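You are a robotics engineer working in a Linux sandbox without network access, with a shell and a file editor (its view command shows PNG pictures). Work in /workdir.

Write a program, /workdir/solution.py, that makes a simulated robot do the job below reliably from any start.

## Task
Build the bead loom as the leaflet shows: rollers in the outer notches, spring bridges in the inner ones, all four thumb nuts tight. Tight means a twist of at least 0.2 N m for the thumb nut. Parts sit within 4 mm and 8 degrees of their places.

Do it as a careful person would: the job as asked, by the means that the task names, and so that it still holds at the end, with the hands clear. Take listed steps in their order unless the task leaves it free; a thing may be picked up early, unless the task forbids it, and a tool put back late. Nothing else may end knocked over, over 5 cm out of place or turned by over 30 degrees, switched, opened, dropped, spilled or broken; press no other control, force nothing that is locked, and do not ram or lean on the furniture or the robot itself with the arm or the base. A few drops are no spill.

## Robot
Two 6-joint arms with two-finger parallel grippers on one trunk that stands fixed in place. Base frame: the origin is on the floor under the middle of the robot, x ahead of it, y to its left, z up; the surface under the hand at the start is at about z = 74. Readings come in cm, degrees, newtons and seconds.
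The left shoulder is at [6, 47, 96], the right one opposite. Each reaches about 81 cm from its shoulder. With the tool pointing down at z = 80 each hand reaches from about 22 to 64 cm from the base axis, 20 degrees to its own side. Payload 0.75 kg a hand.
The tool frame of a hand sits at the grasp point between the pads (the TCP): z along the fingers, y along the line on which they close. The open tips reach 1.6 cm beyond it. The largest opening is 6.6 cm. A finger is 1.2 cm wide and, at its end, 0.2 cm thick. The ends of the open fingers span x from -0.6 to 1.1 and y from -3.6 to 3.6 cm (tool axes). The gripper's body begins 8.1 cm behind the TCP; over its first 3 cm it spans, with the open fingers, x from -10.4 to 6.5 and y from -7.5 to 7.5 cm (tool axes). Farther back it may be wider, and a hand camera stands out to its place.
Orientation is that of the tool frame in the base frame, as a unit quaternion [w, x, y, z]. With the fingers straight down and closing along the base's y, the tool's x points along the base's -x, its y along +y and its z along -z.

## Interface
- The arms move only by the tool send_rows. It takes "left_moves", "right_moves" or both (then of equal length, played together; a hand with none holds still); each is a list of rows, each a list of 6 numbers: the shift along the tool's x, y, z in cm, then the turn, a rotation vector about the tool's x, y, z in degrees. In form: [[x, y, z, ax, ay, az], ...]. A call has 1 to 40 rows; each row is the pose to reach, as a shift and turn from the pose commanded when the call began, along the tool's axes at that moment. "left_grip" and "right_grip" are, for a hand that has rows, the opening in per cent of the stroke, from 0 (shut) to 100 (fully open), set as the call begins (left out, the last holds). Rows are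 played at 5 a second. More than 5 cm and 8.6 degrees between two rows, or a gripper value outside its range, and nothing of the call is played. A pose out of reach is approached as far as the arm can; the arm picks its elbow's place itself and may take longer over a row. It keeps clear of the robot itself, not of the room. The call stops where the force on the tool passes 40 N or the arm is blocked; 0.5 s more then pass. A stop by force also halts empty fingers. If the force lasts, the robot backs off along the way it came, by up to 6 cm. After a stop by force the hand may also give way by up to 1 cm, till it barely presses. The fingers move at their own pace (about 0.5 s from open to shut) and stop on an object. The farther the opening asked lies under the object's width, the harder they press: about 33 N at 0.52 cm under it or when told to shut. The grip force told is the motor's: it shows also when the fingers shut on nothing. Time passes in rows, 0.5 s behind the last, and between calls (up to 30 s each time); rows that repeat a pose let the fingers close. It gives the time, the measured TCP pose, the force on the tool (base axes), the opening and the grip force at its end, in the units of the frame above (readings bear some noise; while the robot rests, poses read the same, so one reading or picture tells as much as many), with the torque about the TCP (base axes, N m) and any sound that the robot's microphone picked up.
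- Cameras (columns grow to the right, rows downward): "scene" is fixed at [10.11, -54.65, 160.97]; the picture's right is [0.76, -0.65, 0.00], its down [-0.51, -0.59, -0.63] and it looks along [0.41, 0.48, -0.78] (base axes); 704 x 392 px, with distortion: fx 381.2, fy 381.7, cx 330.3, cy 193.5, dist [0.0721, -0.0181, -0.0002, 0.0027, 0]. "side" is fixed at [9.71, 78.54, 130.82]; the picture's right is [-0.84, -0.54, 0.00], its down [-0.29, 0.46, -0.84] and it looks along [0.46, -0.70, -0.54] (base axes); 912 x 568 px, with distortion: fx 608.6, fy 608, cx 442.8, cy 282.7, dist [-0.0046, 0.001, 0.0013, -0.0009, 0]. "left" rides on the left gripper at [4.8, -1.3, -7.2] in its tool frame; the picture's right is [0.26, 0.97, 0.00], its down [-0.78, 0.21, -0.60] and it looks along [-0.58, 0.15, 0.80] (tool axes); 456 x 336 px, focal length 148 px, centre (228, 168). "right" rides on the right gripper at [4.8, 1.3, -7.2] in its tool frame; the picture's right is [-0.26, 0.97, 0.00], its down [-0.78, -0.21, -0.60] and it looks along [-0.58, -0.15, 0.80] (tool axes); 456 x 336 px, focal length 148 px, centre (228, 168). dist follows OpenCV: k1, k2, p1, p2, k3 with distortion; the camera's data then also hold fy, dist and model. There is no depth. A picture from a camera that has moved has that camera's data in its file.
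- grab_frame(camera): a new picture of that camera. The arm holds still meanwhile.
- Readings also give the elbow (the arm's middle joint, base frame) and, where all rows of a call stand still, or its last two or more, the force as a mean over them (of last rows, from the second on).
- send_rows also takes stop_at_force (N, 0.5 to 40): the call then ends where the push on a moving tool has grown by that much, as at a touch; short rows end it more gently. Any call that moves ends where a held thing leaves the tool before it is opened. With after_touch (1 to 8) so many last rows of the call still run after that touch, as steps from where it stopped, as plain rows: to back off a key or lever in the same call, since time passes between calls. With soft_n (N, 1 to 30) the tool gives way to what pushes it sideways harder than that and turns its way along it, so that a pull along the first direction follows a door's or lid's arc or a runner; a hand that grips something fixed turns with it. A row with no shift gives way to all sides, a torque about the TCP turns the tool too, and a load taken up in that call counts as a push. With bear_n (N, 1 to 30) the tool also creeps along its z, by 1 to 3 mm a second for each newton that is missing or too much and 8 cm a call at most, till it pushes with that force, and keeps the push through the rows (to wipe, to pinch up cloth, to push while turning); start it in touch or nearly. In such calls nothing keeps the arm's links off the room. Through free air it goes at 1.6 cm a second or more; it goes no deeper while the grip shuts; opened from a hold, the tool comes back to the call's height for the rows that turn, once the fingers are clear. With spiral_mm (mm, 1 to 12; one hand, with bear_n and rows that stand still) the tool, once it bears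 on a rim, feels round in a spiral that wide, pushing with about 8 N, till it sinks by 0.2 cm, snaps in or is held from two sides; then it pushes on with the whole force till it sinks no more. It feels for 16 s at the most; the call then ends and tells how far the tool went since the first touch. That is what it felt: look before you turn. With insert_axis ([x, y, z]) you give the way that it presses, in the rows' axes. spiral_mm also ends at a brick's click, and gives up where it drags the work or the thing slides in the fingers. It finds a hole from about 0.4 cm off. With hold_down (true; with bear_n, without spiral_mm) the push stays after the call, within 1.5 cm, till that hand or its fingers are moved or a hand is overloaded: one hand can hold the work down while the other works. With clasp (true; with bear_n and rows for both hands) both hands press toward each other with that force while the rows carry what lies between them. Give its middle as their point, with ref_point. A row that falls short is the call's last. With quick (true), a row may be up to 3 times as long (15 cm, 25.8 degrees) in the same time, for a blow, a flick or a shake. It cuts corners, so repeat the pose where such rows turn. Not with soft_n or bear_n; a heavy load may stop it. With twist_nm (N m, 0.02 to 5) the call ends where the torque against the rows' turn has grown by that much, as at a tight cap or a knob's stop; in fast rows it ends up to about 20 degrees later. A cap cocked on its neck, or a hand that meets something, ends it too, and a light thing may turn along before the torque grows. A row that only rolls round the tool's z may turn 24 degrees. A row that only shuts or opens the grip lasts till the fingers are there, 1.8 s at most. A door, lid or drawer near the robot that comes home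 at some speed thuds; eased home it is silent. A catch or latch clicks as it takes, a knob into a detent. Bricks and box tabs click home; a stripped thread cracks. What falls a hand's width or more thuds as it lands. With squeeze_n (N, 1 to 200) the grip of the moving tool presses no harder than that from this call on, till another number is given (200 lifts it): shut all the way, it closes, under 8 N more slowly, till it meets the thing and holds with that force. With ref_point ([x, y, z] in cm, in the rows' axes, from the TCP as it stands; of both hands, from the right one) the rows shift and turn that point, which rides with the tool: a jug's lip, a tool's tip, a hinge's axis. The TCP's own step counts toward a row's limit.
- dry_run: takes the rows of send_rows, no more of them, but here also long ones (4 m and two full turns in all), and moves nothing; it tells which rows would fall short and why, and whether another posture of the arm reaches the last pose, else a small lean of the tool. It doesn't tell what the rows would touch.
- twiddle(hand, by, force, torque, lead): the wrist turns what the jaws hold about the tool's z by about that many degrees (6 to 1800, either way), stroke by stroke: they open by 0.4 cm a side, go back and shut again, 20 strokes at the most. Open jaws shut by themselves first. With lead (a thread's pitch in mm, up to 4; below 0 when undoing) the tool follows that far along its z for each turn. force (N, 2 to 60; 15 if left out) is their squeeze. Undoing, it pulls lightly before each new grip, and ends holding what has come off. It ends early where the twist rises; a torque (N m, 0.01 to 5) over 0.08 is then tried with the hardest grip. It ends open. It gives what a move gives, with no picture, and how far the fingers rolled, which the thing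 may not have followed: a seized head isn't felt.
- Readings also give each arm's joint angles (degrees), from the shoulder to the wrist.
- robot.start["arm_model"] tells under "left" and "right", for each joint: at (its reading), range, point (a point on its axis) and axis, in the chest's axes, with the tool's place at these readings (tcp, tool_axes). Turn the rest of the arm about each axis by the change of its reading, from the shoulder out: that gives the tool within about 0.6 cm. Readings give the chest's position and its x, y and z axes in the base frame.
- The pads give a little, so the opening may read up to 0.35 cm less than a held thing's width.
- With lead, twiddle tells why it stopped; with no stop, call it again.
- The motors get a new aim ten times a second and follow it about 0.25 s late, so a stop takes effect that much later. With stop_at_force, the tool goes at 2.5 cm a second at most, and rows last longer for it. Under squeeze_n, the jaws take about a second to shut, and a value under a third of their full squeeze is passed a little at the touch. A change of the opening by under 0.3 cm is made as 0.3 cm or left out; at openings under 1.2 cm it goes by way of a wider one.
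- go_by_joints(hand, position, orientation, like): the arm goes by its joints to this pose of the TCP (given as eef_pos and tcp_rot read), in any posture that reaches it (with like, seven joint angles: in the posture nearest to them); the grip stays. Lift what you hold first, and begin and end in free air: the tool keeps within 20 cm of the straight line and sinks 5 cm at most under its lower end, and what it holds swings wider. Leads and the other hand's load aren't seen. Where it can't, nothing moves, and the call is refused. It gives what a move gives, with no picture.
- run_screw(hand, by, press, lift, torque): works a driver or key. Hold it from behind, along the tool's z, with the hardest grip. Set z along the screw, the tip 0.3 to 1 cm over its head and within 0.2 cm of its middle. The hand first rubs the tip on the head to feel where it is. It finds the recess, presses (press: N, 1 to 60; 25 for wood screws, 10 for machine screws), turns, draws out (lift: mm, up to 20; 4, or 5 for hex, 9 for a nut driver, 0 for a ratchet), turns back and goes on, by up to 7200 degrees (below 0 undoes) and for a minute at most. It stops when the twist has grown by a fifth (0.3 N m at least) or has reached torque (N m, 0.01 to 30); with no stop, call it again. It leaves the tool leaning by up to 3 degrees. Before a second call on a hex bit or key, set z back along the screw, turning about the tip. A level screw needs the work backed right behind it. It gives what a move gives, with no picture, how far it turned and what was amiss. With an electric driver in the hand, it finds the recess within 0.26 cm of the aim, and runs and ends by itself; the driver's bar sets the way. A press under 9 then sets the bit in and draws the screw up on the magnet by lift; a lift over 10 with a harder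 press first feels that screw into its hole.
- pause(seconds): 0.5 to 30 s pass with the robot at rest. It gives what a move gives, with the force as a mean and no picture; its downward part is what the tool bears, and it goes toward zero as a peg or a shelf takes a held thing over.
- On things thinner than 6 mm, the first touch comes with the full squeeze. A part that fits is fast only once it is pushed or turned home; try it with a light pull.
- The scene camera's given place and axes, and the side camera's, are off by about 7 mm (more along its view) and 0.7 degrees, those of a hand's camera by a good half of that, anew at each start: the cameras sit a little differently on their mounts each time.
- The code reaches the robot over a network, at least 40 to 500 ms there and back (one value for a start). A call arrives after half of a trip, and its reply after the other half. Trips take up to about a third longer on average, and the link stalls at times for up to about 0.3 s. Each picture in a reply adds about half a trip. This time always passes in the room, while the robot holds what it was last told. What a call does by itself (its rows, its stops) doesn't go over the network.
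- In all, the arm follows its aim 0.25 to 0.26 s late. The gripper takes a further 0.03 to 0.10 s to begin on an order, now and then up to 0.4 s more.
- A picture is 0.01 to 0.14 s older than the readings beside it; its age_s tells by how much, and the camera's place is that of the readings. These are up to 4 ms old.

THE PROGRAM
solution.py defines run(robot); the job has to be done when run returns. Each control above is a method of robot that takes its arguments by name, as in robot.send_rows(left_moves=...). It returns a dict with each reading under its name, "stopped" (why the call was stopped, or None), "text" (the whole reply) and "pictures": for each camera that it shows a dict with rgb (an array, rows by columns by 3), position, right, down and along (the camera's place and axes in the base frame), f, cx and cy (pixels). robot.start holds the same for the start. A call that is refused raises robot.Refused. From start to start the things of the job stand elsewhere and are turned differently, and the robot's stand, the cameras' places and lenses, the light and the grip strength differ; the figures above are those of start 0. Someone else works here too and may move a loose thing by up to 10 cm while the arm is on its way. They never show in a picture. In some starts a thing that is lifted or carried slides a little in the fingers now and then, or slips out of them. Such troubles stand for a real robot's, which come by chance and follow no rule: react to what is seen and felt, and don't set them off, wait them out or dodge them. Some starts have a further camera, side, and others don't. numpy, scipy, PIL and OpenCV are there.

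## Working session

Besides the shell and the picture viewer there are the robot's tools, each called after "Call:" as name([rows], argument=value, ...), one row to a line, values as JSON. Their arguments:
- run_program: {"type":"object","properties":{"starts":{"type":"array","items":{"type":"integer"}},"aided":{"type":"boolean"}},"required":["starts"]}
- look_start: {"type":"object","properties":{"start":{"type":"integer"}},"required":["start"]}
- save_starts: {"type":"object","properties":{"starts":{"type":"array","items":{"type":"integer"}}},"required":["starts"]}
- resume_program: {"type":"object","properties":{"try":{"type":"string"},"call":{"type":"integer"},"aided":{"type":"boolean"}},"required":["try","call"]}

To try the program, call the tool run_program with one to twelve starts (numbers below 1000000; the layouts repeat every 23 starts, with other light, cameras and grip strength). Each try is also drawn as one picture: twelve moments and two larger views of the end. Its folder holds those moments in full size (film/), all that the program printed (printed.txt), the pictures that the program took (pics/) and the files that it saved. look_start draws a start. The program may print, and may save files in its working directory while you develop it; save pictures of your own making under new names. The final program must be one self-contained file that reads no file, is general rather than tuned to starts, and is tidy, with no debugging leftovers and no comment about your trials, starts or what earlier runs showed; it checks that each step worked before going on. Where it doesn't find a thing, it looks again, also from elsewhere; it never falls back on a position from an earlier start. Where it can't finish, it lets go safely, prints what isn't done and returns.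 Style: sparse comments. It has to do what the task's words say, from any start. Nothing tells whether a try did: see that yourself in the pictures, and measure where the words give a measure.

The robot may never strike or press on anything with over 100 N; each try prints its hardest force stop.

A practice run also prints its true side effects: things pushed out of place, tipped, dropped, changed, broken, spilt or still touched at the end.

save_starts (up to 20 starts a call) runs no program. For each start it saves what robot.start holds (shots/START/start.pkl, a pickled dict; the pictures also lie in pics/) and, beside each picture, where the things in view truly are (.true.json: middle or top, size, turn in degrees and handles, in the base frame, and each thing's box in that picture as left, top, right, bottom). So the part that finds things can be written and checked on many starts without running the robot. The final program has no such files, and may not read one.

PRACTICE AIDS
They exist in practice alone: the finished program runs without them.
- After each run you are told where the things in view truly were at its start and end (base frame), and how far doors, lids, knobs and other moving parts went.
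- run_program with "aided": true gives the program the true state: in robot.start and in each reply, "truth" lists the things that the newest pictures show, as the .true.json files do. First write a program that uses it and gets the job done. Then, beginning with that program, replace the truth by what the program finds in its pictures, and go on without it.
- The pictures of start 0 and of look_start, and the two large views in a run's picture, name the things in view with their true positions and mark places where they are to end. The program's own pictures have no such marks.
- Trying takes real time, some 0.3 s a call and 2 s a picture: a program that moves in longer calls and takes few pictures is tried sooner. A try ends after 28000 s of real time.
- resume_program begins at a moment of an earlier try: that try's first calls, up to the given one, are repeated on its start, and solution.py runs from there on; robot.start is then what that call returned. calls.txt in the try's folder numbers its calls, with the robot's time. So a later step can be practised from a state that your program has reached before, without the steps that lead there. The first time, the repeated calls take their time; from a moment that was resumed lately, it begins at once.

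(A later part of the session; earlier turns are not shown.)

```bash
cd /workdir && cat src/a_math.py src/b_shapes.py src/c_arm.py src/d_net.py
```

```text
import base64
import functools
import itertools
import zlib

import cv2
import numpy as np
from scipy import ndimage
from scipy.spatial.distance import cdist
from scipy.spatial.transform import Rotation

X, Y, Z = np.eye(3)


def unit(v):
    return v / (np.linalg.norm(v, axis=-1, keepdims=True) + 1e-12)


def rot(v):
    """Rotation matrix of a rotation vector in degrees."""
    return cv2.Rodrigues(np.radians(np.asarray(v, float)))[0]


def rotvec(R):
    return np.degrees(Rotation.from_matrix(R[:3, :3]).as_rotvec())


def pose(p=(0, 0, 0), R=None):
    T = np.eye(4)
    T[:3, 3] = p
    if R is not None:
        T[:3, :3] = R
    return T


def inv(T):
    return pose(-T[:3, :3].T @ T[:3, 3], T[:3, :3].T)


def apply(T, P):
    return np.asarray(P, float) @ T[:3, :3].T + T[:3, 3]


def shifted(T, d):
    return pose(T[:3, 3] + d, T[:3, :3])


def frame(y, z):
    """Axes with exactly this z and with y as near to the given one as can be."""
    z = unit(np.asarray(z, float))
    x = unit(np.cross(y, z))
    return np.column_stack([x, np.cross(z, x), z])


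def angle(a, b):
    return np.degrees(np.arctan2(np.linalg.norm(np.cross(a, b)), np.dot(a, b)))


def gap(A, B):
    return np.linalg.norm(A[:3, 3] - B[:3, 3]), np.linalg.norm(rotvec(A[:3, :3].T @ B[:3, :3]))


def heading(deg):
    return np.array([np.cos(np.radians(deg)), np.sin(np.radians(deg)), 0.0])


def downward(yaw):
    """Tool axes with the fingers down and the camera looking along this heading."""
    return frame(heading(yaw + 90), -Z)


def grid(*spans):
    return np.stack(np.meshgrid(*spans, indexing='ij'), -1)


# ---------------------------------------------------------------- shapes (cm)

class Shape:
    """A union of boxes (low, high) and rods (axis, centre, radius, half length), with the edges that show."""

    def __init__(self, boxes=(), rods=(), holes=(), step=0.25):
        self.boxes = np.array(boxes, float).reshape(-1, 2, 3)
        self.rods = [(a, np.array(c, float), r, h) for a, c, r, h in rods]
        self.step = step
        edges = [self.creases()] if len(boxes) else []
        for a, c, r, h in self.rods:
            edges += [self.ring(a, c + s * h * np.eye(3)[a], r) for s in (-1, 1)]
        edges += [self.ring(2, np.array(c, float), r) for c, r in holes]
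        self.edges = np.vstack(edges)
        self.low, self.high = self.edges[:, :3].min(0), self.edges[:, :3].max(0)
        self.middle = (self.low + self.high) / 2
        self.radius = np.linalg.norm(self.high - self.low) / 2
        self.pieces = [grid(*box.T).reshape(-1, 3) for box in self.boxes]
        self.pieces += [np.vstack([self.ring(a, c + s * h * np.eye(3)[a], r)[:, :3] for s in (-1, 1)])
                        for a, c, r, h in self.rods]
        self.corners = np.vstack(self.pieces)
        P = np.random.default_rng(0).uniform(self.low, self.high, (600, 3))
        self.filling = P[self.distance(P) < 0][:120]

    def along(self, a, b):
        n = max(1, round(np.linalg.norm(b - a) / self.step))
        return np.hstack([a + np.outer((np.arange(n) + 0.5) / n, b - a), np.tile((b - a) / n, (n, 1))])

    def ring(self, axis, centre, radius):
        n = max(10, round(2 * np.pi * radius / self.step))
        t = np.arange(n)[:, None] * 2 * np.pi / n
        u, v = np.eye(3)[axis - 2], np.eye(3)[axis - 1]
        return np.hstack([centre + radius * (np.cos(t) * u + np.sin(t) * v),
                          2 * np.pi * radius / n * (np.cos(t) * v - np.sin(t) * u)])

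    def creases(self):
        cuts = [np.unique(self.boxes[:, :, i].round(4)) for i in range(3)]
        out = []
        for a in range(3):
            u, v, w = np.eye(3)[[a - 2, a - 1, a]]
            probes = 0.01 * np.array([u + v, u - v, -u - v, v - u])
            for s, t, i in itertools.product(cuts[a - 2], cuts[a - 1], range(len(cuts[a]) - 1)):
                p, q = (s * u + t * v + c * w for c in cuts[a][i:i + 2])
                P = ((p + q) / 2 + probes)[:, None]
                if ((P > self.boxes[:, 0]) & (P < self.boxes[:, 1])).all(2).any(1).sum() % 2:
                    out.append(self.along(p, q))
        return np.vstack(out)

    def outline(self, eye):
        """Points and tangents of all edges, with the rods' contours as seen from the eye."""
        out = [self.edges]
        for a, c, r, h in self.rods:
            w = np.eye(3)[a]
            v = (eye - c) * (1 - w)
            k = r / (np.linalg.norm(v) + 1e-9)
            for s in (-1, 1) if k < 1 else ():
                p = c + r * (k * unit(v) + s * np.sqrt(1 - k * k) * np.cross(w, unit(v)))
                out.append(self.along(p - h * w, p + h * w))
        return np.vstack(out)

    def hit(self, eye, D, shrink=0.0):
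        """Where the rays eye + t D first enter the shape; inf where they miss it."""
        D = np.where(np.abs(D) < 1e-9, 1e-9, D)
        best = np.full(len(D), np.inf)
        for low, high in self.boxes:
            a, b = (low + shrink - eye) / D, (high - shrink - eye) / D
            t0, t1 = np.minimum(a, b).max(1), np.maximum(a, b).min(1)
            best = np.where((t0 < t1) & (t0 > 0), np.minimum(best, t0), best)
        for k, c, r, h in self.rods:
            e, flat = eye - c, 1 - np.eye(3)[k]
            A, B = (D * D) @ flat, D @ (e * flat)
            root = np.sqrt(np.maximum(B * B - A * (e * e @ flat - (r - shrink) ** 2), 0))
            a, b = (shrink - h - e[k]) / D[:, k], (h - shrink - e[k]) / D[:, k]
            t0 = np.maximum((-B - root) / A, np.minimum(a, b))
            t1 = np.minimum((root - B) / A, np.maximum(a, b))
            best = np.where((t0 < t1) & (t0 > 0), np.minimum(best, t0), best)
        return best

    def distance(self, P):
        """Signed distance of points from the surface."""
        q = [np.maximum(low - P, P - high) for low, high in self.boxes]
        for k, c, r, h in self.rods:
            e = P - c
            q.append(np.stack([np.hypot(e[:, k - 1], e[:, k - 2]) - r, np.abs(e[:, k]) - h,
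                               np.full(len(P), -9.0)], 1))
        q = np.array(q)
        return (np.linalg.norm(np.maximum(q, 0), axis=2) + np.minimum(q.max(2), 0)).min(0)


def block(x, y, z):
    """A box from three spans; a single number is a half width."""
    return np.array([(-s, s) if np.isscalar(s) else sorted(s) for s in (x, y, z)]).T


TABLE, MAT = 74.0, 0.8
STUD_X, STUD_Y, STUD_TOP, PLATE, POCKET = 10.0, 4.8, 8.9, 1.8, 1.4
NOTCH_X, NOTCH_Z, SEAT_Z = 1.88, 4.12, 4.9
SIGNS = (-1, 1)

SHAPES = {
    'base': Shape(
        [block(14.5, 6.7, (0, POCKET)), block(14.5, STUD_Y - 1.0, (0, PLATE)), block(STUD_X - 3.6, 6.7, (0, PLATE))]
        + [block(14.5, (s * (STUD_Y + 1.0), s * 6.7), (0, PLATE)) for s in SIGNS]
        + [block((s * (STUD_X + 3.6), s * 14.5), 6.7, (0, PLATE)) for s in SIGNS],
        [(2, (s * STUD_X, t * STUD_Y, (STUD_TOP + POCKET) / 2), 0.25, (STUD_TOP - POCKET) / 2)
         for s in SIGNS for t in SIGNS], step=0.45),
    'mat': Shape([block(11.8, 10.4, (0, MAT - 0.1)), block(11.4, 10.0, (0, MAT))], step=0.7),
    'cheek': Shape(
        [block(3.5, 0.9, (0, NOTCH_Z)), block(NOTCH_X - 0.48, 0.9, (0, SEAT_Z))]
        + [block((s * (NOTCH_X + 0.48), s * 3.5), 0.9, (0, SEAT_Z)) for s in SIGNS]
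        + [block((s * 3.1, s * 3.5), 0.9, (0, 5.5)) for s in SIGNS],
        holes=[((0, 0, SEAT_Z), 0.34), ((0, 0, 0), 0.34)]),
    'roller': Shape(rods=[(0, (0, 0, 0), 1.1, 3.7), (0, (0, 0, 0), 0.39, 6.0)]),
    'bridge': Shape([block(3.72, 0.6, (0, 2.4)), block(5.8, 0.4, (0, 0.8))], [(0, (0, 0, 2.62), 0.28, 3.2)]),
    'bar': Shape([block(2.9, 0.9, (0, 1.1))], holes=[((0, 0, 1.1), 0.34), ((0, 0, 0), 0.34)]),
    'nut': Shape(rods=[(2, (0, 0, 0.9), 1.27, 0.5), (2, (0, 0, 0.2), 0.7, 0.2)],
                 holes=[((0, 0, 1.4), 0.3), ((0, 0, 0), 0.3)], step=0.2),
}


# ---------------------------------------------------------------- arm geometry

TIP = np.array([0.34, 0.0, 1.6])
OPEN = 6.6


def finger(opening, side, lengths):
    """Corners of one finger's cross-sections at these distances from its end."""
    return np.array([[x, side * (opening / 2 + y), TIP[2] - s] for s in lengths
                     for x, y in ((-0.146 - 0.353 * s, 0.096 * s), (0.828 + 0.204 * s, 0.096 * s),
                                  (0.828 + 0.204 * s, 0.16 + 0.42 * s), (-0.146 - 0.353 * s, 0.16 + 0.42 * s))])


class Chain:
    """An arm's kinematics, and the slack between the pose that it reads and its true one."""

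    FLANGE = np.column_stack([-Z, Y, X])
    LIMITS = np.array([[-100, -100, 20, -100, 12, -168], [170, 100, 150, 100, 118, 168]])
    # joint offsets, sag of three joints, shoulder place, tool shift and lean
    SLACK = np.array([1.5, 1.5, 2.0, 3.5, 3.5, 3.5, 0.4, 0.4, 0.6, 0.3, 0.3, 0.5, 0.08, 0.08, 0.15, 0.2, 0.2])

    def __init__(self, start, name):
        model = start['arm_model'][name]
        P = np.array(model['point'])
        self.name, self.side = name, 1 if name == 'left' else -1
        self.shoulder = P[1] + start['chest position']
        self.links = [np.linalg.norm(v) for v in (P[3] - P[1], P[5] - P[3], model['tcp'] - P[5])]
        self.slack = np.zeros(len(self.SLACK))
        self.mount = None

    def joints(self, T):
        """The six joint angles for a pose, or for each of an array of poses."""
        a, b, c = self.links
        w = T[..., :3, 3] - c * T[..., :3, 2] - self.shoulder
        d = np.linalg.norm(w, axis=-1, keepdims=True)
        waist = np.arctan2(w[..., 1:2], w[..., :1])
        lift = -np.arcsin(w[..., 2:] / d) - np.arccos(np.clip((d * d + a * a - b * b) / (2 * d * a), -1, 1))
        elbow = np.arccos(np.clip((d * d - a * a - b * b) / (2 * a * b), -1, 1))
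        fore = np.cos(lift + elbow) * (np.cos(waist) * X + np.sin(waist) * Y) - np.sin(lift + elbow) * Z
        across = np.cos(waist) * Y - np.sin(waist) * X
        W = np.stack([fore, across, np.cross(fore, across)], -2) @ T[..., :3, :3] @ self.FLANGE.T
        wrist = [np.arctan2(W[..., 1, :1], -W[..., 2, :1]), np.arccos(np.clip(W[..., 0, :1], -1, 1)),
                 np.arctan2(W[..., 0, 1:2], W[..., 0, 2:])]
        return np.degrees(np.concatenate([waist, lift, elbow] + wrist, -1))

    def forward(self, q):
        upper = rot(Z * q[0]) @ rot(Y * q[1])
        fore = upper @ rot(Y * q[2])
        hand = fore @ rot(X * q[3]) @ rot(Y * q[4]) @ rot(X * q[5])
        return pose(self.shoulder + np.array([upper[:, 0], fore[:, 0], hand[:, 0]]).T @ self.links, hand @ self.FLANGE)

    def stretch(self, P):
        """How far the wrist is from the shoulder when the tool points down at these points."""
        return np.linalg.norm(P + self.links[2] * Z - self.shoulder, axis=-1)

    def strain(self, T):
        """The cost of a true pose near the arm's limits; inf beyond them."""
        q = self.joints(T) - self.slack[:6]
        spare = np.minimum(q - self.LIMITS[0], self.LIMITS[1] - q)
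        cost = 0.5 * np.maximum(15 - spare, 0).sum(-1) + 0.03 * (np.abs(q[..., 3]) + np.abs(q[..., 5]))
        return np.where(spare.min(-1) < 0, np.inf, cost)

    def true(self, reading, slack=None):
        s = self.slack if slack is None else slack
        q = self.joints(reading)
        upper, fore, hand = np.cos(np.radians([q[1], q[1] + q[2], q[1] + q[2] + q[4]]))
        q = q + s[:6] + [0, s[6] * 2 * (upper + fore - 1.6), s[7] * 3 * (fore - 0.9), 0, s[8] * hand, 0]
        return shifted(self.forward(q), s[9:12]) @ pose(s[12:15], rot([s[15], s[16], 0]))

    def aim(self, T):
        """The reading at which the tool truly is at T."""
        A = T
        for _ in range(3):
            B = self.true(A)
            A = pose(A[:3, 3] + T[:3, 3] - B[:3, 3], T[:3, :3] @ B[:3, :3].T @ A[:3, :3])
        return A


# ---------------------------------------------------------------- telling what each pixel shows

CLASSES = ['other', 'table', 'mat', 'leaflet', 'base', 'cheek', 'roller', 'bridge', 'bar', 'nut', 'finger']
CLASS = {name: i for i, name in enumerate(CLASSES)}
# kernel size, channels in, channels out
LAYERS = [(3, 12, 24), (3, 24, 24), (1, 96, 32), (3, 32, 32), (1, 128, 40), (3, 40, 40), (1, 160, 40),
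          (3, 40, 40), (3, 40, 40), (3, 40, 40), (1, 40, 40), (3, 40, 40), (1, 40, 32), (3, 32, 32),
          (1, 32, 24), (3, 24, 24), (1, 24, 4 * len(CLASSES))]


class Segmenter:
    """A small U-net that gives each class's probability at each pixel of a hand camera's picture."""

    def __init__(self, packed):
        data, self.layers = zlib.decompress(base64.b85decode(''.join(packed.split()))), []
        for k, m, n in LAYERS:
            scale, bias = np.frombuffer(data, np.float16, 2 * n).astype(np.float32).reshape(2, n)
            self.layers.append((np.frombuffer(data, np.int8, k * k * m * n, 4 * n).reshape(k, k, m, n) * scale, bias))
            data = data[4 * n + k * k * m * n:]

    def __call__(self, rgb):
        layers = iter(self.layers)

        def convolve(x, stride=1):
            kernel, bias = next(layers)
            k, (h, w, _) = len(kernel), x.shape
            x = np.pad(x, [(k // 2 * stride,) * 2] * 2 + [(0, 0)])
            return sum(x[i * stride:, j * stride:][:h, :w] @ kernel[i, j] for i in range(k) for j in range(k)) + bias

        def layer(x, stride=1):
            return np.maximum(convolve(x, stride), 0)

        def fold(x):
            h, w, c = x.shape
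            return x.reshape(h // 2, 2, w // 2, 2, c).swapaxes(1, 2).reshape(h // 2, w // 2, 4 * c)

        rows, columns, _ = rgb.shape
        x = np.log(np.pad(rgb, [(0, -rows % 16), (0, -columns % 16), (0, 0)], 'edge') + np.float32(12))
        grey = x.mean(2, keepdims=True)
        x, skips = 1.5 * (grey - 4.6) + 4 * (x - grey), []
        for _ in range(3):
            x = layer(fold(x))
            x = x + layer(x)
            skips.append(x)
        x = layer(fold(x))
        for stride in (1, 2, 4):
            x = x + layer(x, stride)
        for skip in skips[::-1]:
            x = skip + cv2.resize(convolve(x), skip.shape[1::-1], interpolation=cv2.INTER_LINEAR)
            x = x + layer(x)
        h, w, _ = x.shape
        x = convolve(x).reshape(h, w, 2, 2, -1).transpose(4, 0, 2, 1, 3).reshape(-1, 2 * h, 2 * w)[:, :rows, :columns]
        x = np.exp(x - x.max(0))
        return x / x.sum(0)
```

```bash
cd /workdir && cat src/e_fit.py
```

```text
# ---------------------------------------------------------------- fitting shapes to pictures

ORIGIN = np.array([45.0, 0.0, TABLE])
VIEW_PLAY = np.array([0.2, 0.2, 0.2, 0.5, 0.5, 0.4])


def screw(T, x, about=ORIGIN):
    R = rot(x[3:])
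    return pose(about + R @ (T[:3, 3] - about) + x[:3], frame(*(R @ T[:3, 1:3]).T))


def lever(point):
    """Turns a small motion about ORIGIN into the same motion about this point."""
    A = np.eye(6)
    A[:3, 3:] = np.radians(np.cross(np.eye(3), point - ORIGIN)).T
    return A


def offset(A, B, point=(0, 0, 0)):
    """Shift (of a point that rides along) and turn that lead from pose A to pose B."""
    return np.r_[apply(B, point) - apply(A, point), rotvec(B[:3, :3] @ A[:3, :3].T)]


def sample(image, u):
    u = u.astype(np.float32)
    return cv2.remap(image, u[..., 0], u[..., 1], cv2.INTER_LINEAR, borderMode=cv2.BORDER_REPLICATE)


def best_peak(g, steps, liking):
    """Per row, the place and height of the best liked peak of g."""
    top = (g[:, 1:-1] >= g[:, :-2]) & (g[:, 1:-1] > g[:, 2:])
    j = (top * liking[:, 1:-1]).argmax(1) + 1
    i = np.arange(len(j))
    a, b, c = g[i, j - 1], g[i, j], g[i, j + 1]
    fine = np.clip(0.5 * (a - c) / np.minimum(a - 2 * b + c, -1e-6), -0.5, 0.5)
    return steps[j] + fine * (steps[1] - steps[0]), b * top[i, j - 1]


class Body:
    """A thing with its pose T: in the room, or relative to the body or the arm that it is on."""

    def __init__(self, kind, T, on=None):
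        self.kind, self.shape, self.T, self.on = kind, SHAPES[kind], T, on

    def carrier(self, view=None):
        if self.on is None:
            return np.eye(4)
        if isinstance(self.on, Body):
            return self.on.T
        return view.tool if view is not None and view.arm is self.on else self.on.tool()

    def pose(self, view=None):
        return self.carrier(view) @ self.T

    def centre(self):
        return apply(self.pose(), self.shape.middle)


class View:
    """A hand camera's picture, with what each pixel shows and the tool's pose as far as it is known."""

    def __init__(self, picture, arm, reading, opening, prob):
        self.arm, self.reading, self.opening, self.prob = arm, reading, opening, prob
        self.f, self.centre = picture['f'], np.array([picture['cx'], picture['cy']])
        self.rgb = picture['rgb'].astype(np.float32)
        self.size = np.array(self.rgb.shape[1::-1])
        self.clear = cv2.erode(1 - prob[CLASS['finger']], np.ones((4, 4)))
        self.tool = arm.true(reading)

    def camera(self):
        return self.tool @ self.arm.mount

    def project(self, P, camera=None):
        Q = apply(inv(self.camera() if camera is None else camera), P)
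        return self.f * Q[..., :2] / np.maximum(Q[..., 2:], 0.5) + self.centre, Q[..., 2]

    def inside(self, u, depth, margin=2):
        return (depth > 1.5) & (u >= margin).all(-1) & (u < self.size - 1 - margin).all(-1)

    def rays(self, u):
        return np.concatenate([(u - self.centre) / self.f, np.ones_like(u[..., :1])], -1) @ self.camera()[:3, :3].T

    def mask(self, body):
        out, T, C = np.zeros(self.size[::-1], np.uint8), body.pose(self), self.camera()
        for piece in body.shape.pieces:
            u, depth = self.project(apply(T, piece), C)
            if depth.min() > 1:
                cv2.fillConvexPoly(out, cv2.convexHull(np.round(u * 16).astype(np.int32)), 1, shift=4)
        return out

    def votes(self, kind, explained=()):
        """Per pixel, how much speaks for a part of this kind and how much against; what may hide it is neither."""
        own = self.prob[CLASS[kind]]
        for body in explained:
            own = own * (1 - cv2.dilate(self.mask(body), np.ones((5, 5))))
        return own, self.prob[CLASS['table']:CLASS['base'] + 1].sum(0) + 0.5 * self.prob[CLASS['other']]

    def edges(self, body, others):
        """The body's visible edge points: place, pixel, normal, length in pixels, and whether on its outline."""
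        C, T = self.camera(), body.pose(self)
        eye = apply(inv(T), C[:3, 3])
        E = body.shape.outline(eye)
        P = apply(T, E[:, :3])
        u, depth = self.project(P, C)
        keep = self.inside(u, depth)
        keep[keep] = body.shape.hit(eye, E[keep, :3] - eye, 0.03) > 1
        D = P - C[:3, 3]
        towards = unit(D)
        for other in others:
            if other is not body and keep.any():
                S = other.pose(self)
                near = np.linalg.norm(np.cross(towards, apply(S, other.shape.middle) - C[:3, 3]), axis=1)
                m = keep & (near < other.shape.radius)
                if m.any():
                    keep[m] = other.shape.hit(apply(inv(S), C[:3, 3]), D[m] @ S[:3, :3], 0.05) > 0.99
        E, P, u = E[keep], P[keep], u[keep]
        t = (self.project(P + 0.1 * E[:, 3:] @ T[:3, :3].T, C)[0] - u) * 10
        n = unit(t[:, ::-1] * [1, -1])
        hits = np.isfinite(body.shape.hit(eye, self.rays(np.vstack([u + 0.6 * n, u - 0.6 * n])) @ T[:3, :3]))
        ahead, behind = hits.reshape(2, -1)
        n[ahead & ~behind] *= -1
        return P, u, n, np.linalg.norm(t, axis=1), ahead != behind

    def match(self, body, others, reach):
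        """How far the picture's edges lie from the body's: rows of d(pixel)/d(motion), gaps, weights, lengths."""
        P, u, n, length, rim = self.edges(body, others)
        coarse = reach > 4
        if coarse:
            P, u, n, length, rim = P[rim], u[rim], n[rim], length[rim], rim[rim]
        if not len(P):
            return np.zeros((0, 6)), np.zeros(0), np.zeros(0), np.zeros(0)
        steps = np.arange(-reach - 1, reach + 1.01, 1.0 if coarse else 0.5)
        line = u[:, None] + steps[:, None] * n[:, None]
        clear = sample(self.clear, line)
        own = sample(self.prob[CLASS[body.kind]], line)
        g = np.maximum(own[:, :-2] - own[:, 2:], 0) * rim[:, None] * (1.0 if coarse else 0.4)
        if not coarse:
            beside = n[:, None, ::-1] * [1, -1]
            colour = sum(sample(self.rgb, line + k * beside) for k in (-1, 0, 1)) / 3
            change = colour[:, 2:] - colour[:, :-2]
            change = change + 1.5 * (change - change.mean(2, keepdims=True))
            g = g + np.linalg.norm(change, axis=2) / (colour.mean((1, 2))[:, None] + 25)
        g = g * clear[:, 1:-1]
        d, height = best_peak(g, steps[1:-1], np.sqrt(np.minimum(g, 0.6)) * np.exp(-(steps[1:-1] / reach) ** 2 * 1.4))
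        length = np.minimum(length, 4) / 3 * clear[:, len(steps) // 2]
        C = self.camera()
        Q = apply(inv(C), P)
        J = (n @ C[:3, :2].T - (n * Q[:, :2]).sum(1, keepdims=True) / Q[:, 2:] * C[:3, 2]) * self.f / Q[:, 2:]
        return np.hstack([J, np.radians(np.cross(P - ORIGIN, J))]), d, length * np.clip((height - 0.04) / 0.14, 0, 1), length

    def support(self, body, others):
        """How much of the body's visible edge length the picture bears out, and that length."""
        _, d, weight, length = self.match(body, others, 2)
        return weight @ np.exp(-d * d / 1.0), length.sum()


def adjust(views, bodies, priors, reaches, scene=None, play=1.0, calibrate=False):
    """Moves the views and the bodies in priors {body: (pose, spreads, axes)} till the bodies' edges fit the pictures.

    With play 0 the views stay; with calibrate the arms' slack is fitted too. Gives each free body's covariance.
    """
    scene = bodies if scene is None else scene
    arms = list(dict.fromkeys(v.arm for v in views)) if calibrate else []
    slots, size = {}, 0
    for thing, n in [(b, 6) for b in priors] + [(v, 6) for v in views if play] + [(a, len(Chain.SLACK)) for a in arms]:
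        slots[thing], size = np.arange(size, size + n), size + n
    for reach in reaches:
        H0, g0 = np.zeros((size, size)), np.zeros(size)

        def lean_on(index, A, error, spread):
            H0[np.ix_(index, index)] += A.T @ (A / spread[:, None] ** 2)
            g0[index] += A.T @ (error / spread ** 2)

        for body, (T, spread, axes) in priors.items():
            K = np.kron(np.eye(2), axes.T)
            now = body.pose(views[0])
            lean_on(slots[body], K @ lever(apply(now, body.shape.middle)),
                    K @ offset(now, body.carrier(views[0]) @ T, body.shape.middle), np.array(spread, float))
        for v in views if play else ():
            expected = v.arm.true(v.reading)
            index, A = slots[v], lever(apply(v.tool, -8 * Z))
            if calibrate:
                moved = [offset(expected, v.arm.true(v.reading, v.arm.slack + 0.01 * e), -8 * Z) * -100
                         for e in np.eye(len(Chain.SLACK))]
                index, A = np.r_[index, slots[v.arm]], np.hstack([A, np.transpose(moved)])
            lean_on(index, A, offset(v.tool, expected, -8 * Z), VIEW_PLAY * play)
        for a in arms:
            lean_on(slots[a], np.eye(len(a.slack)), -a.slack, Chain.SLACK)

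        terms = []
        for v, body in itertools.product(views, bodies):
            movers = [(body, 1), (body.on, 1), (v, -1)] if not isinstance(body.on, Chain) else [(body, 1)]
            movers = [(m, s) for m, s in movers if m in slots and not isinstance(m, Chain)]
            if movers:
                J, d, weight, _ = v.match(body, scene, reach)
                if weight.any():
                    terms.append((np.concatenate([slots[m] for m, _ in movers]),
                                  np.hstack([s * J for _, s in movers]), d, weight))
        x = np.zeros(size)
        for scale in (0.6, 0.35, 0.25):
            H, g = H0.copy(), g0.copy()
            for index, A, d, weight in terms:
                w = weight / (1 + ((d - A @ x[index]) / (scale * reach + 0.1)) ** 2) / (0.8 + 0.3 * reach) ** 2
                H[np.ix_(index, index)] += A.T @ (A * w[:, None])
                g[index] += A.T @ (w * d)
            x = np.linalg.solve(H, g)
        moved = {b: inv(b.carrier(views[0])) @ screw(b.pose(views[0]), x[slots[b]]) for b in priors}
        for body, T in moved.items():
            body.T = T
        for v in views if play else ():
            v.tool = screw(v.tool, x[slots[v]])
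        for a in arms:
            a.slack = a.slack + x[slots[a]]
    cover = np.linalg.inv(H)
    levers = {b: lever(apply(b.pose(views[0]), b.shape.middle)) for b in priors}
    return {b: A @ cover[np.ix_(slots[b], slots[b])] @ A.T for b, A in levers.items()}


def find_mount(views, given):
    """Where the camera truly sits on the hand, from the outlines of the fingers."""
    sides = [(0, 1), (1, 2), (2, 3), (3, 0), (0, 4), (1, 5), (2, 6), (3, 7)]

    def outline(v):
        ends = []
        for s in SIGNS:
            V = finger(v.opening, s, (0, 4.2))
            ring = cv2.convexHull(v.project(V, given)[0].astype(np.float32), returnPoints=False).ravel()
            ends += [V[[a, b]] for a, b in zip(ring, np.roll(ring, -1)) if (a, b) in sides or (b, a) in sides]
        P, D = [], []
        for a, b in ends:
            pixels = np.linalg.norm(np.diff(v.project(np.array([a, b]), given)[0], axis=0))
            share = np.arange(2, pixels - 1.9, 2.0) / pixels
            P.append(a + np.outer(share, b - a))
            D.append(np.tile(b - a, (len(share), 1)))
        P, D = np.vstack(P), np.vstack(D)
        t = v.project(P + 0.01 * D, given)[0] - v.project(P, given)[0]
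        return P, unit(t[:, ::-1] * [1, -1])

    def camera(x):
        return screw(given, x, given[:3, 3])

    marks = [(v, *outline(v)) for v in views]
    darks = [cv2.GaussianBlur(v.prob[CLASS['finger']], (0, 0), 1.5) for v in views[:3]]

    def contrast(shift):
        total = 0
        for (v, P, n), dark in zip(marks, darks):
            u = v.project(P, shifted(given, shift))[0]
            total += (sample(dark, (u - 3 * n)[None]) - sample(dark, (u + 3 * n)[None])).sum()
        return total

    across = np.arange(-1.0, 1.1, 0.25)
    x = np.r_[max((given[:3, :3] @ d for d in itertools.product(across, across, 2 * across)), key=contrast), 0, 0, 0]
    spread = np.array([0.5, 0.5, 0.6, 0.25, 0.25, 0.25])
    for reach in (6, 4, 3, 2, 2):
        H, g = np.diag(spread ** -2), -x / spread ** 2
        for v, P, n in marks:
            u = v.project(P, camera(x))[0]
            steps = np.arange(-reach - 1, reach + 1.01, 0.5)
            grey = sample(v.rgb, u[:, None] + steps[:, None] * n[:, None]).mean(2)
            rise = grey[:, 2:] - grey[:, :-2]
            d, height = best_peak(rise, steps[1:-1], rise / (grey[:, :-2] + 30))
            A = np.transpose([((v.project(P, camera(x + 0.01 * e))[0] - u) * n).sum(1) * 100 for e in np.eye(6)])
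            w = (height > 12) / (1 + (d / (0.3 * reach)) ** 2) / 4
            H, g = H + A.T @ (A * w[:, None]), g + A.T @ (w * d)
        x = x + np.linalg.solve(H, g)
    return camera(x)


def given_mount(picture, reading):
    return inv(reading) @ pose(picture['position'], frame(picture['down'], picture['along']))


def reading_of(state, name):
    w, x, y, z = state[name + '_tcp_rot']
    return pose(state[name + '_eef_pos'], Rotation.from_quat([x, y, z, w]).as_matrix())
```

```bash
cd /workdir && cat src/f_scene.py src/g_plan.py
```

```text
# ---------------------------------------------------------------- what stands on the table

COUNTS = {'cheek': 4, 'roller': 2, 'bridge': 2, 'bar': 4, 'nut': 4}
# the ways that a part can rest, as turns from its upright pose
UPRIGHT, ON_SIDE, ON_END, UPSIDE_DOWN = np.eye(3), rot(X * 90), rot(Y * 90), rot(X * 180)
RESTS = {'cheek': [UPRIGHT, ON_SIDE, ON_END, UPSIDE_DOWN], 'roller': [UPRIGHT], 'bridge': [UPRIGHT, ON_SIDE],
         'bar': [UPRIGHT, ON_SIDE], 'nut': [UPRIGHT, ON_END, UPSIDE_DOWN]}
# the rests in which a part may be set down on its way to a seat, the most useful first
STAGES = {'cheek': [UPRIGHT, ON_END, ON_SIDE], 'roller': [UPRIGHT], 'bridge': [UPRIGHT], 'bar': [UPRIGHT],
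          'nut': [UPRIGHT, ON_END]}
CELL = 0.5
AREA = np.arange(14, 92, CELL), np.arange(-76, 76, CELL)


def pooled(views, fields, P):
    """Mean over the views of each one's (for, against) at the points P, with the near views counting most."""
    total, flat = 0, P.reshape(len(P), -1, 3)
    for v, field in zip(views, fields):
        u, depth = v.project(flat)
        weight = v.inside(u, depth) * (15 / np.maximum(np.linalg.norm(flat - v.camera()[:3, 3], axis=-1), 15)) ** 2
        total = total + weight * np.array([sample(f, u) for f in field])
    return (total[0] / (total.sum(0) + 0.02)).reshape(P.shape[:-1]), total.sum(0).reshape(P.shape[:-1])


def nearest_views(views, point, count):
    """The views that show this point best."""
    def worth(v):
        u, depth = v.project(point + grid(*[[-1.5, 1.5]] * 3).reshape(1, -1, 3))
        return (v.inside(u, depth) * sample(v.clear, u)).mean() / np.linalg.norm(point - v.camera()[:3, 3])
    worths = np.array([worth(v) for v in views])
    return [views[i] for i in np.argsort(-worths)[:count] if worths[i] > 0.3 * worths.max()]


class Scene:
    """The base, the mats, the parts, and a map of everything else."""

    def __init__(self, views, before=None):
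        self.views, self.parts = list(views), []
        self.base, = self.find_plates('base', 1, PLATE)
        if before:
            same_way = self.base.T[:3, 0] @ before.base.T[:3, 0] > 0
            before.base.T = self.base.T @ pose(R=rot(Z * (0 if same_way else 180)))
            self.base, self.parts = before.base, [b for b in before.parts if b.on]
        self.mats = self.find_plates('mat', 2, MAT)
        self.calibrate([24, 20, 16, 12, 9, 7, 5, 4, 3])
        self.find_parts(self.views)
        self.calibrate([3, 2, 2])
        self.map_clutter()

    def bodies(self):
        return [self.base] + self.mats + self.parts

    def loose(self):
        return [b for b in self.parts if b.on is None]

    def seated(self):
        return [b for b in self.parts if b.on is self.base]

    def find_plates(self, kind, count, height):
        G = grid(*AREA, [TABLE + height])[:, :, 0]
        share, _ = pooled(self.views, [(v.prob[CLASS[kind]], v.prob[CLASS['table']]) for v in self.views], G)
        gain, found = (share - 0.4).astype(np.float32), []
        window = grid(*[np.arange(-17, 17.1, CELL)] * 2, [0.5]).reshape(-1, 3)
        yaws = np.arange(-90, 90, 5)
        stamps = [(SHAPES[kind].distance(window @ rot(Z * yaw)) < 0).reshape(69, 69).astype(np.float32) for yaw in yaws]
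        for _ in range(count):
            scores = np.array([cv2.filter2D(gain, -1, stamp) for stamp in stamps])
            k, i, j = np.unravel_index(scores.argmax(), scores.shape)
            found.append(Body(kind, pose([*G[i, j, :2], TABLE], rot(Z * yaws[k]))))
            gain[np.linalg.norm(G - G[i, j], axis=-1) < 18] = -1
        return found

    def floor(self, P):
        """Height of the table, mat or base under these points."""
        z = np.full(len(P), TABLE)
        for body, top in [(m, MAT) for m in self.mats] + [(self.base, PLATE)]:
            z[(np.abs(apply(inv(body.T), P)[:, :2]) < body.shape.high[:2]).all(1)] = TABLE + top
        return z

    def resting(self, kind, R, point):
        """The pose in which a part with these axes lies over this point."""
        shape = SHAPES[kind]
        P = (shape.edges[::3, :3] - shape.middle) @ R.T + [*point[:2], 0]
        return pose([*point[:2], (self.floor(P) - P[:, 2]).max()] - R @ shape.middle, R)

    def prior(self, body, across=1.0, turn=15.0):
        """What is known of a thing's pose without a picture: it lies level, unless it leans on an edge."""
        if body.kind not in COUNTS:
            level = pose([*body.T[:2, 3], TABLE], frame(body.T[:3, 1], Z))
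            return level, [across, across, 0.02, 0.05, 0.05, turn], np.eye(3)
        R = body.T[:3, :3]
        up = R[2] * [0, 1, 1] if body.kind == 'roller' else max(np.r_[np.eye(3), -np.eye(3)], key=R[2].dot)
        if body.kind == 'nut' and not up[2]:
            up = R[2] * [1, 1, 0]
        lean = np.cross(R @ unit(up), Z)
        level = self.resting(body.kind, rot(unit(lean) * angle(R @ up, Z)) @ R, body.centre())
        rim = apply(level, (body.shape.corners - body.shape.middle) * 1.25 + body.shape.middle)
        if np.ptp(self.floor(rim)) > 0:
            return body.T, [across, across, 0.3, 10, 10, turn], np.eye(3)
        return level, [across, across, 0.08, 2, 2, turn], np.eye(3)

    def calibrate(self, reaches):
        for reach in reaches:
            priors = {b: self.prior(b, 3.0) for b in [self.base] + self.mats + self.loose()}
            adjust(self.views, list(priors) + self.seated(), priors, [reach], play=max(1.0, reach / 6), calibrate=True)

    def judge(self, body, views, votes):
        """The area (cm2) by which the views bear a part out, that as a share of its own, and its edges' share."""
        gain = area = weights = 0
        for v, (pro, contra) in zip(views, votes):
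            m = v.mask(body) > 0
            depth = max(v.project(apply(body.pose(v), body.shape.middle))[1], 4)
            weight = np.linalg.norm(body.centre() - v.camera()[:3, 3]) ** -2
            gain += (pro[m].sum() - contra[m].sum()) * (depth / v.f) ** 2 * weight
            area += (pro[m].sum() + contra[m].sum()) * (depth / v.f) ** 2 * weight
            weights += weight
        found, length = np.sum([v.support(body, self.bodies()) for v in views], 0)
        return gain / weights, gain / (area + 0.1 * weights), found / (length + 1)

    def locate(self, kind, point, views, guess=None):
        """The pose in which a part near this point fits the views best, with its judgement."""
        shape, step = SHAPES[kind], 0.3
        views = nearest_views(views, point, 5)
        votes = [v.votes(kind, self.parts) for v in views]
        if not views:
            return None, (0, 0, 0)
        slide = int((0.5 * shape.radius + 0.6) / step)
        span = np.arange(-slide - shape.radius // step - 2, slide + shape.radius // step + 3) * step
        G = grid(point[0] + span, point[1] + span, TABLE + np.arange(0, 10, step))
        share, seen = pooled(views, votes, G)
        gain = (share - 0.5) * np.minimum(seen * 20, 1)
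        slides = grid(*[np.arange(-slide, slide + 1)] * 2, [0]).reshape(-1, 3)
        tries = []
        for rest in RESTS[kind] + [rot(X * 35)] * (kind == 'nut'):
            turns = []
            for yaw in range(0, 360, 15) if kind != 'nut' else range(0, 360 if abs(rest[2, 2]) < 0.9 else 1, 30):
                R = rot(Z * yaw) @ rest
                cells = np.round((apply(self.resting(kind, R, point), shape.filling) - G[0, 0, 0]) / step).astype(int)
                scores = gain[tuple((cells + slides[:, None]).T)].mean(0)
                turns.append((scores.max(), self.resting(kind, R, point + step * slides[scores.argmax()])))
            turns.sort(key=lambda t: -t[0])
            other = [t for t in turns if 70 < gap(t[1], turns[0][1])[1] and t[0] > turns[0][0] - 0.1]
            tries += turns[:1] + other[:1] * (rest is not UPRIGHT)
        results = []
        tries += [] if guess is None else [(max(t[0] for t in tries), guess)]
        for score, T in tries:
            if score > max(t[0] for t in tries) - 0.3:
                body = Body(kind, T)
                for reach in (7, 5, 3, 2):
                    adjust(views, [body], {body: self.prior(body)}, [reach], self.bodies(), play=0)
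                results.append((body, self.judge(body, views, votes)))
        most = max(r[1][0] for r in results)
        return max(results, key=lambda r: r[1][0] / max(most, 0.1) + 0.5 * r[1][1] + r[1][2]
                   + 0.1 * (r[0].T[2, 2] > 0.6))

    def find_parts(self, views):
        """Adds the missing parts that these views show."""
        for kind, count in COUNTS.items():
            G = grid(*AREA, [TABLE + MAT / 2 + SHAPES[kind].middle[2] + (kind == 'roller')])[:, :, 0]
            untried, failures = np.ones(G.shape[:2]), 0
            while sum(b.kind == kind for b in self.parts) < count and failures < 3:
                share, _ = pooled(views, [v.votes(kind, self.parts) for v in views], G)
                share = ndimage.gaussian_filter(share, 1.0 if kind == 'nut' else 1.8) * untried
                peak = G[np.unravel_index(share.argmax(), share.shape)]
                if share.max() < 0.15:
                    break
                body, (_, fill, edges) = self.locate(kind, peak, views)
                untried[np.linalg.norm(G - peak, axis=-1) < 1.5] = 0
                if fill > 0.35 and edges > 0.25:
                    self.parts.append(body)
                else:
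                    failures += 1

    def map_clutter(self):
        """Distances from whatever else stands on the table, by carving away all that the views see through."""
        G = grid(AREA[0][::2], AREA[1][::2], TABLE + np.arange(0.5, 32))
        fields = []
        for v in self.views:
            solid = v.prob[CLASS['other']] + v.prob[CLASS['leaflet']]
            fields.append((solid * v.clear, (1 - solid) * v.clear))
        share, seen = pooled(self.views, fields, G)
        bare = (share[:, :, 0] < 0.5) & (seen[:, :, 0] > 0.02)
        middle = np.abs(G[0, :, 0, 1] - self.base.T[1, 3]) < 35
        self.front = G[np.argmax(bare[:, middle].mean(1) > 0.7), 0, 0, 0]
        solid = np.cumprod(share * (seen + 0.02) >= 0.8 * seen, axis=2) > 0
        solid[G[:, 0, 0, 0] < self.front + 4] = False
        solid = ndimage.binary_opening(solid, np.ones((2, 2, 1)))
        solid[:, :, 3:] = ndimage.binary_dilation(solid[:, :, 3:], ndimage.generate_binary_structure(2, 1)[..., None])
        self.field = ndimage.distance_transform_edt(~solid) - ndimage.distance_transform_edt(solid) + solid - 0.5
        self.corner = G[0, 0, 0]

    def clutter(self, P):
        return ndimage.map_coordinates(self.field, (P - self.corner).T, order=1, mode='nearest')

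    def room(self, P, skip=None):
        """How far each of these points is from everything but the part that is skipped."""
        d = np.minimum(P[:, 2] - TABLE, self.clutter(P))
        for body in self.bodies():
            if skip not in (body, body.on or body) and not isinstance(body.on, Chain):
                Q = apply(inv(body.pose()), P)
                near = np.maximum(body.shape.low - Q, Q - body.shape.high).max(1) < np.minimum(d, 5)
                if near.any():
                    d[near] = np.minimum(d[near], body.shape.distance(Q[near]))
        return d

    def in_sight(self, body, view):
        """The share of a part's picture that is its own kind, or None where the view doesn't tell."""
        u, depth = view.project(apply(body.pose(view), body.shape.filling))
        pro, contra = (sample(f, u[None])[0] * view.inside(u, depth) for f in view.votes(body.kind))
        return pro.sum() / (pro + contra).sum() if (pro + contra).mean() > 0.5 and depth.max() < 35 else None

    def update(self, view):
        """Fits a new view, and with it the things that it shows. Tells whether the base is where it is believed."""
        seen = {b: self.in_sight(b, view) for b in self.loose()}
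        self.parts = [b for b in self.parts if seen.get(b) is None or seen[b] > 0.2]
        tool, poses = view.tool, {b: b.T for b in self.bodies()}
        for search in (False, True):
            if search:
                adjust([view], [self.base], {self.base: self.prior(self.base, 3)}, [24, 18, 13, 10], self.bodies(), play=0)
            priors = {b: self.prior(b, 0.2, 3) for b in self.loose() if seen[b] is not None}
            priors[self.base] = self.prior(self.base, 0.5, 3)
            priors.update({m: self.prior(m, 0.1, 0.3) for m in self.mats})
            adjust([view], list(priors) + self.seated(), priors, [8, 5, 3, 2, 2], self.bodies())
            found, length = view.support(self.base, self.bodies())
            if found > 0.4 * length - 15:
                return True
            view.tool = tool
            for body, T in poses.items():
                body.T = T
        return False

    def free_spots(self, radius, skip):
        """Level spots on the table, the mats or the base's middle with this much room around them."""
        G = grid(np.arange(self.front + 6, 62, 1.5), np.arange(-46, 46, 1.5), [0.0]).reshape(-1, 3)
        G[:, 2] = self.floor(G)
        ring = np.array([heading(a) * r for a in range(0, 360, 30) for r in (0.5, 1)])
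        P = (G[:, None] + radius * ring).reshape(-1, 3)
        level = (self.floor(P) == P[:, 2]).reshape(len(G), -1).all(1)
        for mat in self.mats:
            level &= np.abs(np.abs(apply(inv(mat.T), G)[:, 1]) - 7.5).clip(2) ** 2 \
                + (apply(inv(mat.T), G)[:, 0] + 4.2) ** 2 > (radius + 4) ** 2
        G = G[level]
        P = (G[:, None] + (radius + 1.2) * ring + 1.2 * Z).reshape(-1, 3)
        return G[(self.room(P, skip).reshape(len(G), -1) > 1.0).all(1) & (self.room(G + 1.2 * Z, skip) > 1.0)]


# ---------------------------------------------------------------- grasps

def hand_points(opening):
    """Points on the fingers and the gripper's body, each with the room that it needs."""
    rings = np.vstack([finger(opening, s, (0, 0.4, 0.8, 1.3, 1.9, 2.6, 3.3, 4.1, 5.0)) for s in SIGNS]).reshape(-1, 4, 3)
    fingers = np.vstack([(1 - t) * rings + t * np.roll(rings, 1, 1) for t in (0, 1 / 3, 2 / 3)]).reshape(-1, 3)
    knuckles = grid(np.linspace(-2.5, 3, 5), [s * (opening / 2 + y) for s in SIGNS for y in (0.7, 2.4)], [-4.5, -6.3])
    body = [grid(np.linspace(-3, 3, 5), np.linspace(-7.5, 7.5, 11), [-8.1]), grid([-3, 3], [-7.5, 7.5], [-11]),
            grid(np.linspace(-10.4, -4, 5), np.linspace(-3, 3, 5), [-8.1]), grid([-10.4], [-3, 3], [-12]),
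            grid([4.5, 6.5], np.linspace(-3, 3, 5), [-7.0]), grid([-4, 0, 4], [-4, 0, 4], [-15, -20, -24])]
    P = np.vstack([fingers] + [b.reshape(-1, 3) for b in [knuckles] + body])
    return P, np.clip(0.1 + 0.07 * (TIP[2] - P[:, 2]), 0, 0.7)


def hand_gap(A, a_opening, B, b_opening):
    """The spare room between two hands."""
    (P, p_need), (Q, q_need) = hand_points(a_opening), hand_points(b_opening)
    return (cdist(apply(A, P), apply(B, Q)) - 3 * (p_need[:, None] + q_need)).min()


class Grasp:
    """The tool's pose on a part before and after the fingers have squared it up, and how awkward that is."""

    def __init__(self, T, hold, width, opening, cost):
        self.T, self.hold, self.width, self.opening, self.cost = T, hold, width, min(opening, OPEN), cost


def pinches(kind):
    """Closing axis, width, play of the open jaws, the fingertips' places, and cost of each way to pinch a part."""
    if kind == 'cheek':
        yield Y, 1.8, 1.6, [(0, 0, 3.0)], 0
        yield Y, 1.8, 1.4, [(x, 0, z) for x in (-1.8, 1.8) for z in (2.2, 3.2)] + [(0, 0, 3.9), (0, 0, 1.6)], 6
        yield Z, SEAT_Z, 1.3, [(x, y, SEAT_Z / 2) for x in (-0.6, 0.6) for y in (-0.3, 0.3)], 5
        yield X, 1.14, 0.6, [(x, y, 4.6) for x in (-2.93, 2.93) for y in (-0.2, 0.2)], 35
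    elif kind == 'roller':
        yield Y, 2.2, 1.2, [(0, 0, -0.4)], 0
        yield Y, 2.2, 1.0, [(x, 0, -0.3) for x in (-2, -1, 1, 2)], 6
    elif kind == 'bridge':
        yield Y, 1.2, 1.4, [(0, 0, 1.2)], 0
        yield Y, 1.2, 1.0, [(x, 0, 1.3) for x in (-2, -1, 1, 2)], 6
        yield Z, 2.9, 1.2, [(x, y, 1.45) for x in (-2.2, 2.2) for y in (-0.3, 0.3)], 5
    elif kind == 'bar':
        yield Y, 1.8, 1.3, [(0, 0, 0.25), (0, 0, 0.85)], 0
        yield Y, 1.8, 0.9, [(x, 0, z) for x in (-1.2, 0, 1.2) for z in (0.4, 0.7)], 6
        yield X, 5.8, 0.8, [(0, y, 0.55) for y in (-0.3, 0.3)], 10
    else:
        for yaw in range(0, 180, 15):
            yield heading(yaw), 2.54, 1.2, [(0, 0, 0.55)], 0
            yield heading(yaw), 2.54, 0.9, [(0, 0, 0.9)], 6


@functools.cache
def grasps(kind):
    out, tip = [], TIP if kind != 'nut' else np.array([0.1, 0, TIP[2]])
    skews = [(s, pose(R=rot(X * s)) @ pose(-tip)) for s in ((0, -12, 12, -24, 24) if kind != 'nut' else (0, -12, 12))]
    for axis, width, play, points, cost in pinches(kind):
        for pitch, sign in itertools.product(range(0, 360, 10), SIGNS):
            A = frame(sign * axis, rot(axis * pitch) @ (Y if axis[2] else Z))
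            for point, (skew, S) in itertools.product(points, skews):
                depth = ((point - SHAPES[kind].filling) @ A[:, 2]).max()
                if depth > 0.4 and (abs(skew) < 20 or width < 2.5):
                    out.append(Grasp(pose(point, A) @ S, pose(point - A @ tip, A), width,
                                     width + play + 0.04 * abs(skew), cost + 1.0 * abs(skew)))
    return out


def symmetries(kind):
    """The turns after which a part looks the same."""
    turns = [rot(Z * t) for t in range(0, 360, 15 if kind == 'nut' else 180)]
    if kind == 'bar':
        turns += [R @ UPSIDE_DOWN for R in turns]
    return [pose(SHAPES[kind].middle - R @ SHAPES[kind].middle, R) for R in turns]


def tilt(T):
    return np.degrees(np.arccos(np.clip(-T[..., 2, 2], -1, 1)))


def crowding(scene, T, opening, part, part_pose):
    """The cost of the little room that the hand has at this pose and on its way down to it."""
    P, need = hand_points(opening)
    P = apply(T, P)
    P, need = np.vstack([P, P + 1.5 * Z, P + 4 * Z]), np.tile(need, 3)
    own = part.shape.distance(apply(inv(part_pose), P)) + 0.15
    spare = (np.minimum(scene.room(P, part), own) - need).min()
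    return np.inf if spare < -0.25 else 100 * max(0.1 - spare, 0) + 6 * max(0.6 - spare, 0)


class Place:
    """Where a part may be put: a seat, or a spot from which it can be taken anew."""

    def __init__(self, T, cost, most_tilt, seat=None):
        self.T, self.cost, self.most_tilt, self.seat = T, cost, most_tilt, seat


def best_plan(scene, arm, part, places, failures=()):
    """The cheapest grasp that both takes a part and puts it in one of these places: cost, grasp, place."""
    if part.on is arm:
        options, first = [arm.grasp], np.zeros(1)
        holds = inv(part.T)[None]
    else:
        options = grasps(part.kind)
        A = part.T @ np.array([g.T for g in options])
        first = arm.strain(A) + [g.cost for g in options] + 0.2 * tilt(A) + 0.004 * tilt(A) ** 2
        for T in failures:
            first += 15 * (np.abs(A - T).max((1, 2)) < 0.6)
        keep = np.flatnonzero(np.isfinite(first) & (tilt(A) < 64) & (np.abs(A[:, 2, 1]) < 0.65))
        options, first = [options[i] for i in keep], first[keep]
        holds = np.array([g.hold for g in options]).reshape(-1, 4, 4)
    costs = np.full((len(places), len(options)), np.inf)
    for row, place in zip(costs, places):
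        B = place.T @ holds
        ok = (tilt(B) <= place.most_tilt) & (np.abs(B[:, 2, 1]) < 0.3)
        if ok.any():
            row[ok] = first[ok] + place.cost + arm.strain(B[ok]) + 0.2 * tilt(B[ok]) + 0.004 * tilt(B[ok]) ** 2
    best, at_source, budget = (np.inf, None, None), {}, 600
    for k in np.argsort(costs, axis=None):
        i, j = divmod(k, len(options))
        place, g, cost = places[i], options[j], costs[i, j]
        if cost >= best[0] or budget < 0:
            break
        if g not in at_source:
            at_source[g] = 0 if part.on is arm else crowding(scene, part.T @ g.T, g.opening, part, part.T)
            budget -= 0.25
        if cost + at_source[g] < best[0]:
            cost += at_source[g] + crowding(scene, place.T @ holds[j], g.width + 0.7, part, place.T)
            best, budget = min(best, (cost, g, place), key=lambda o: o[0]), budget - 1
    return best
```

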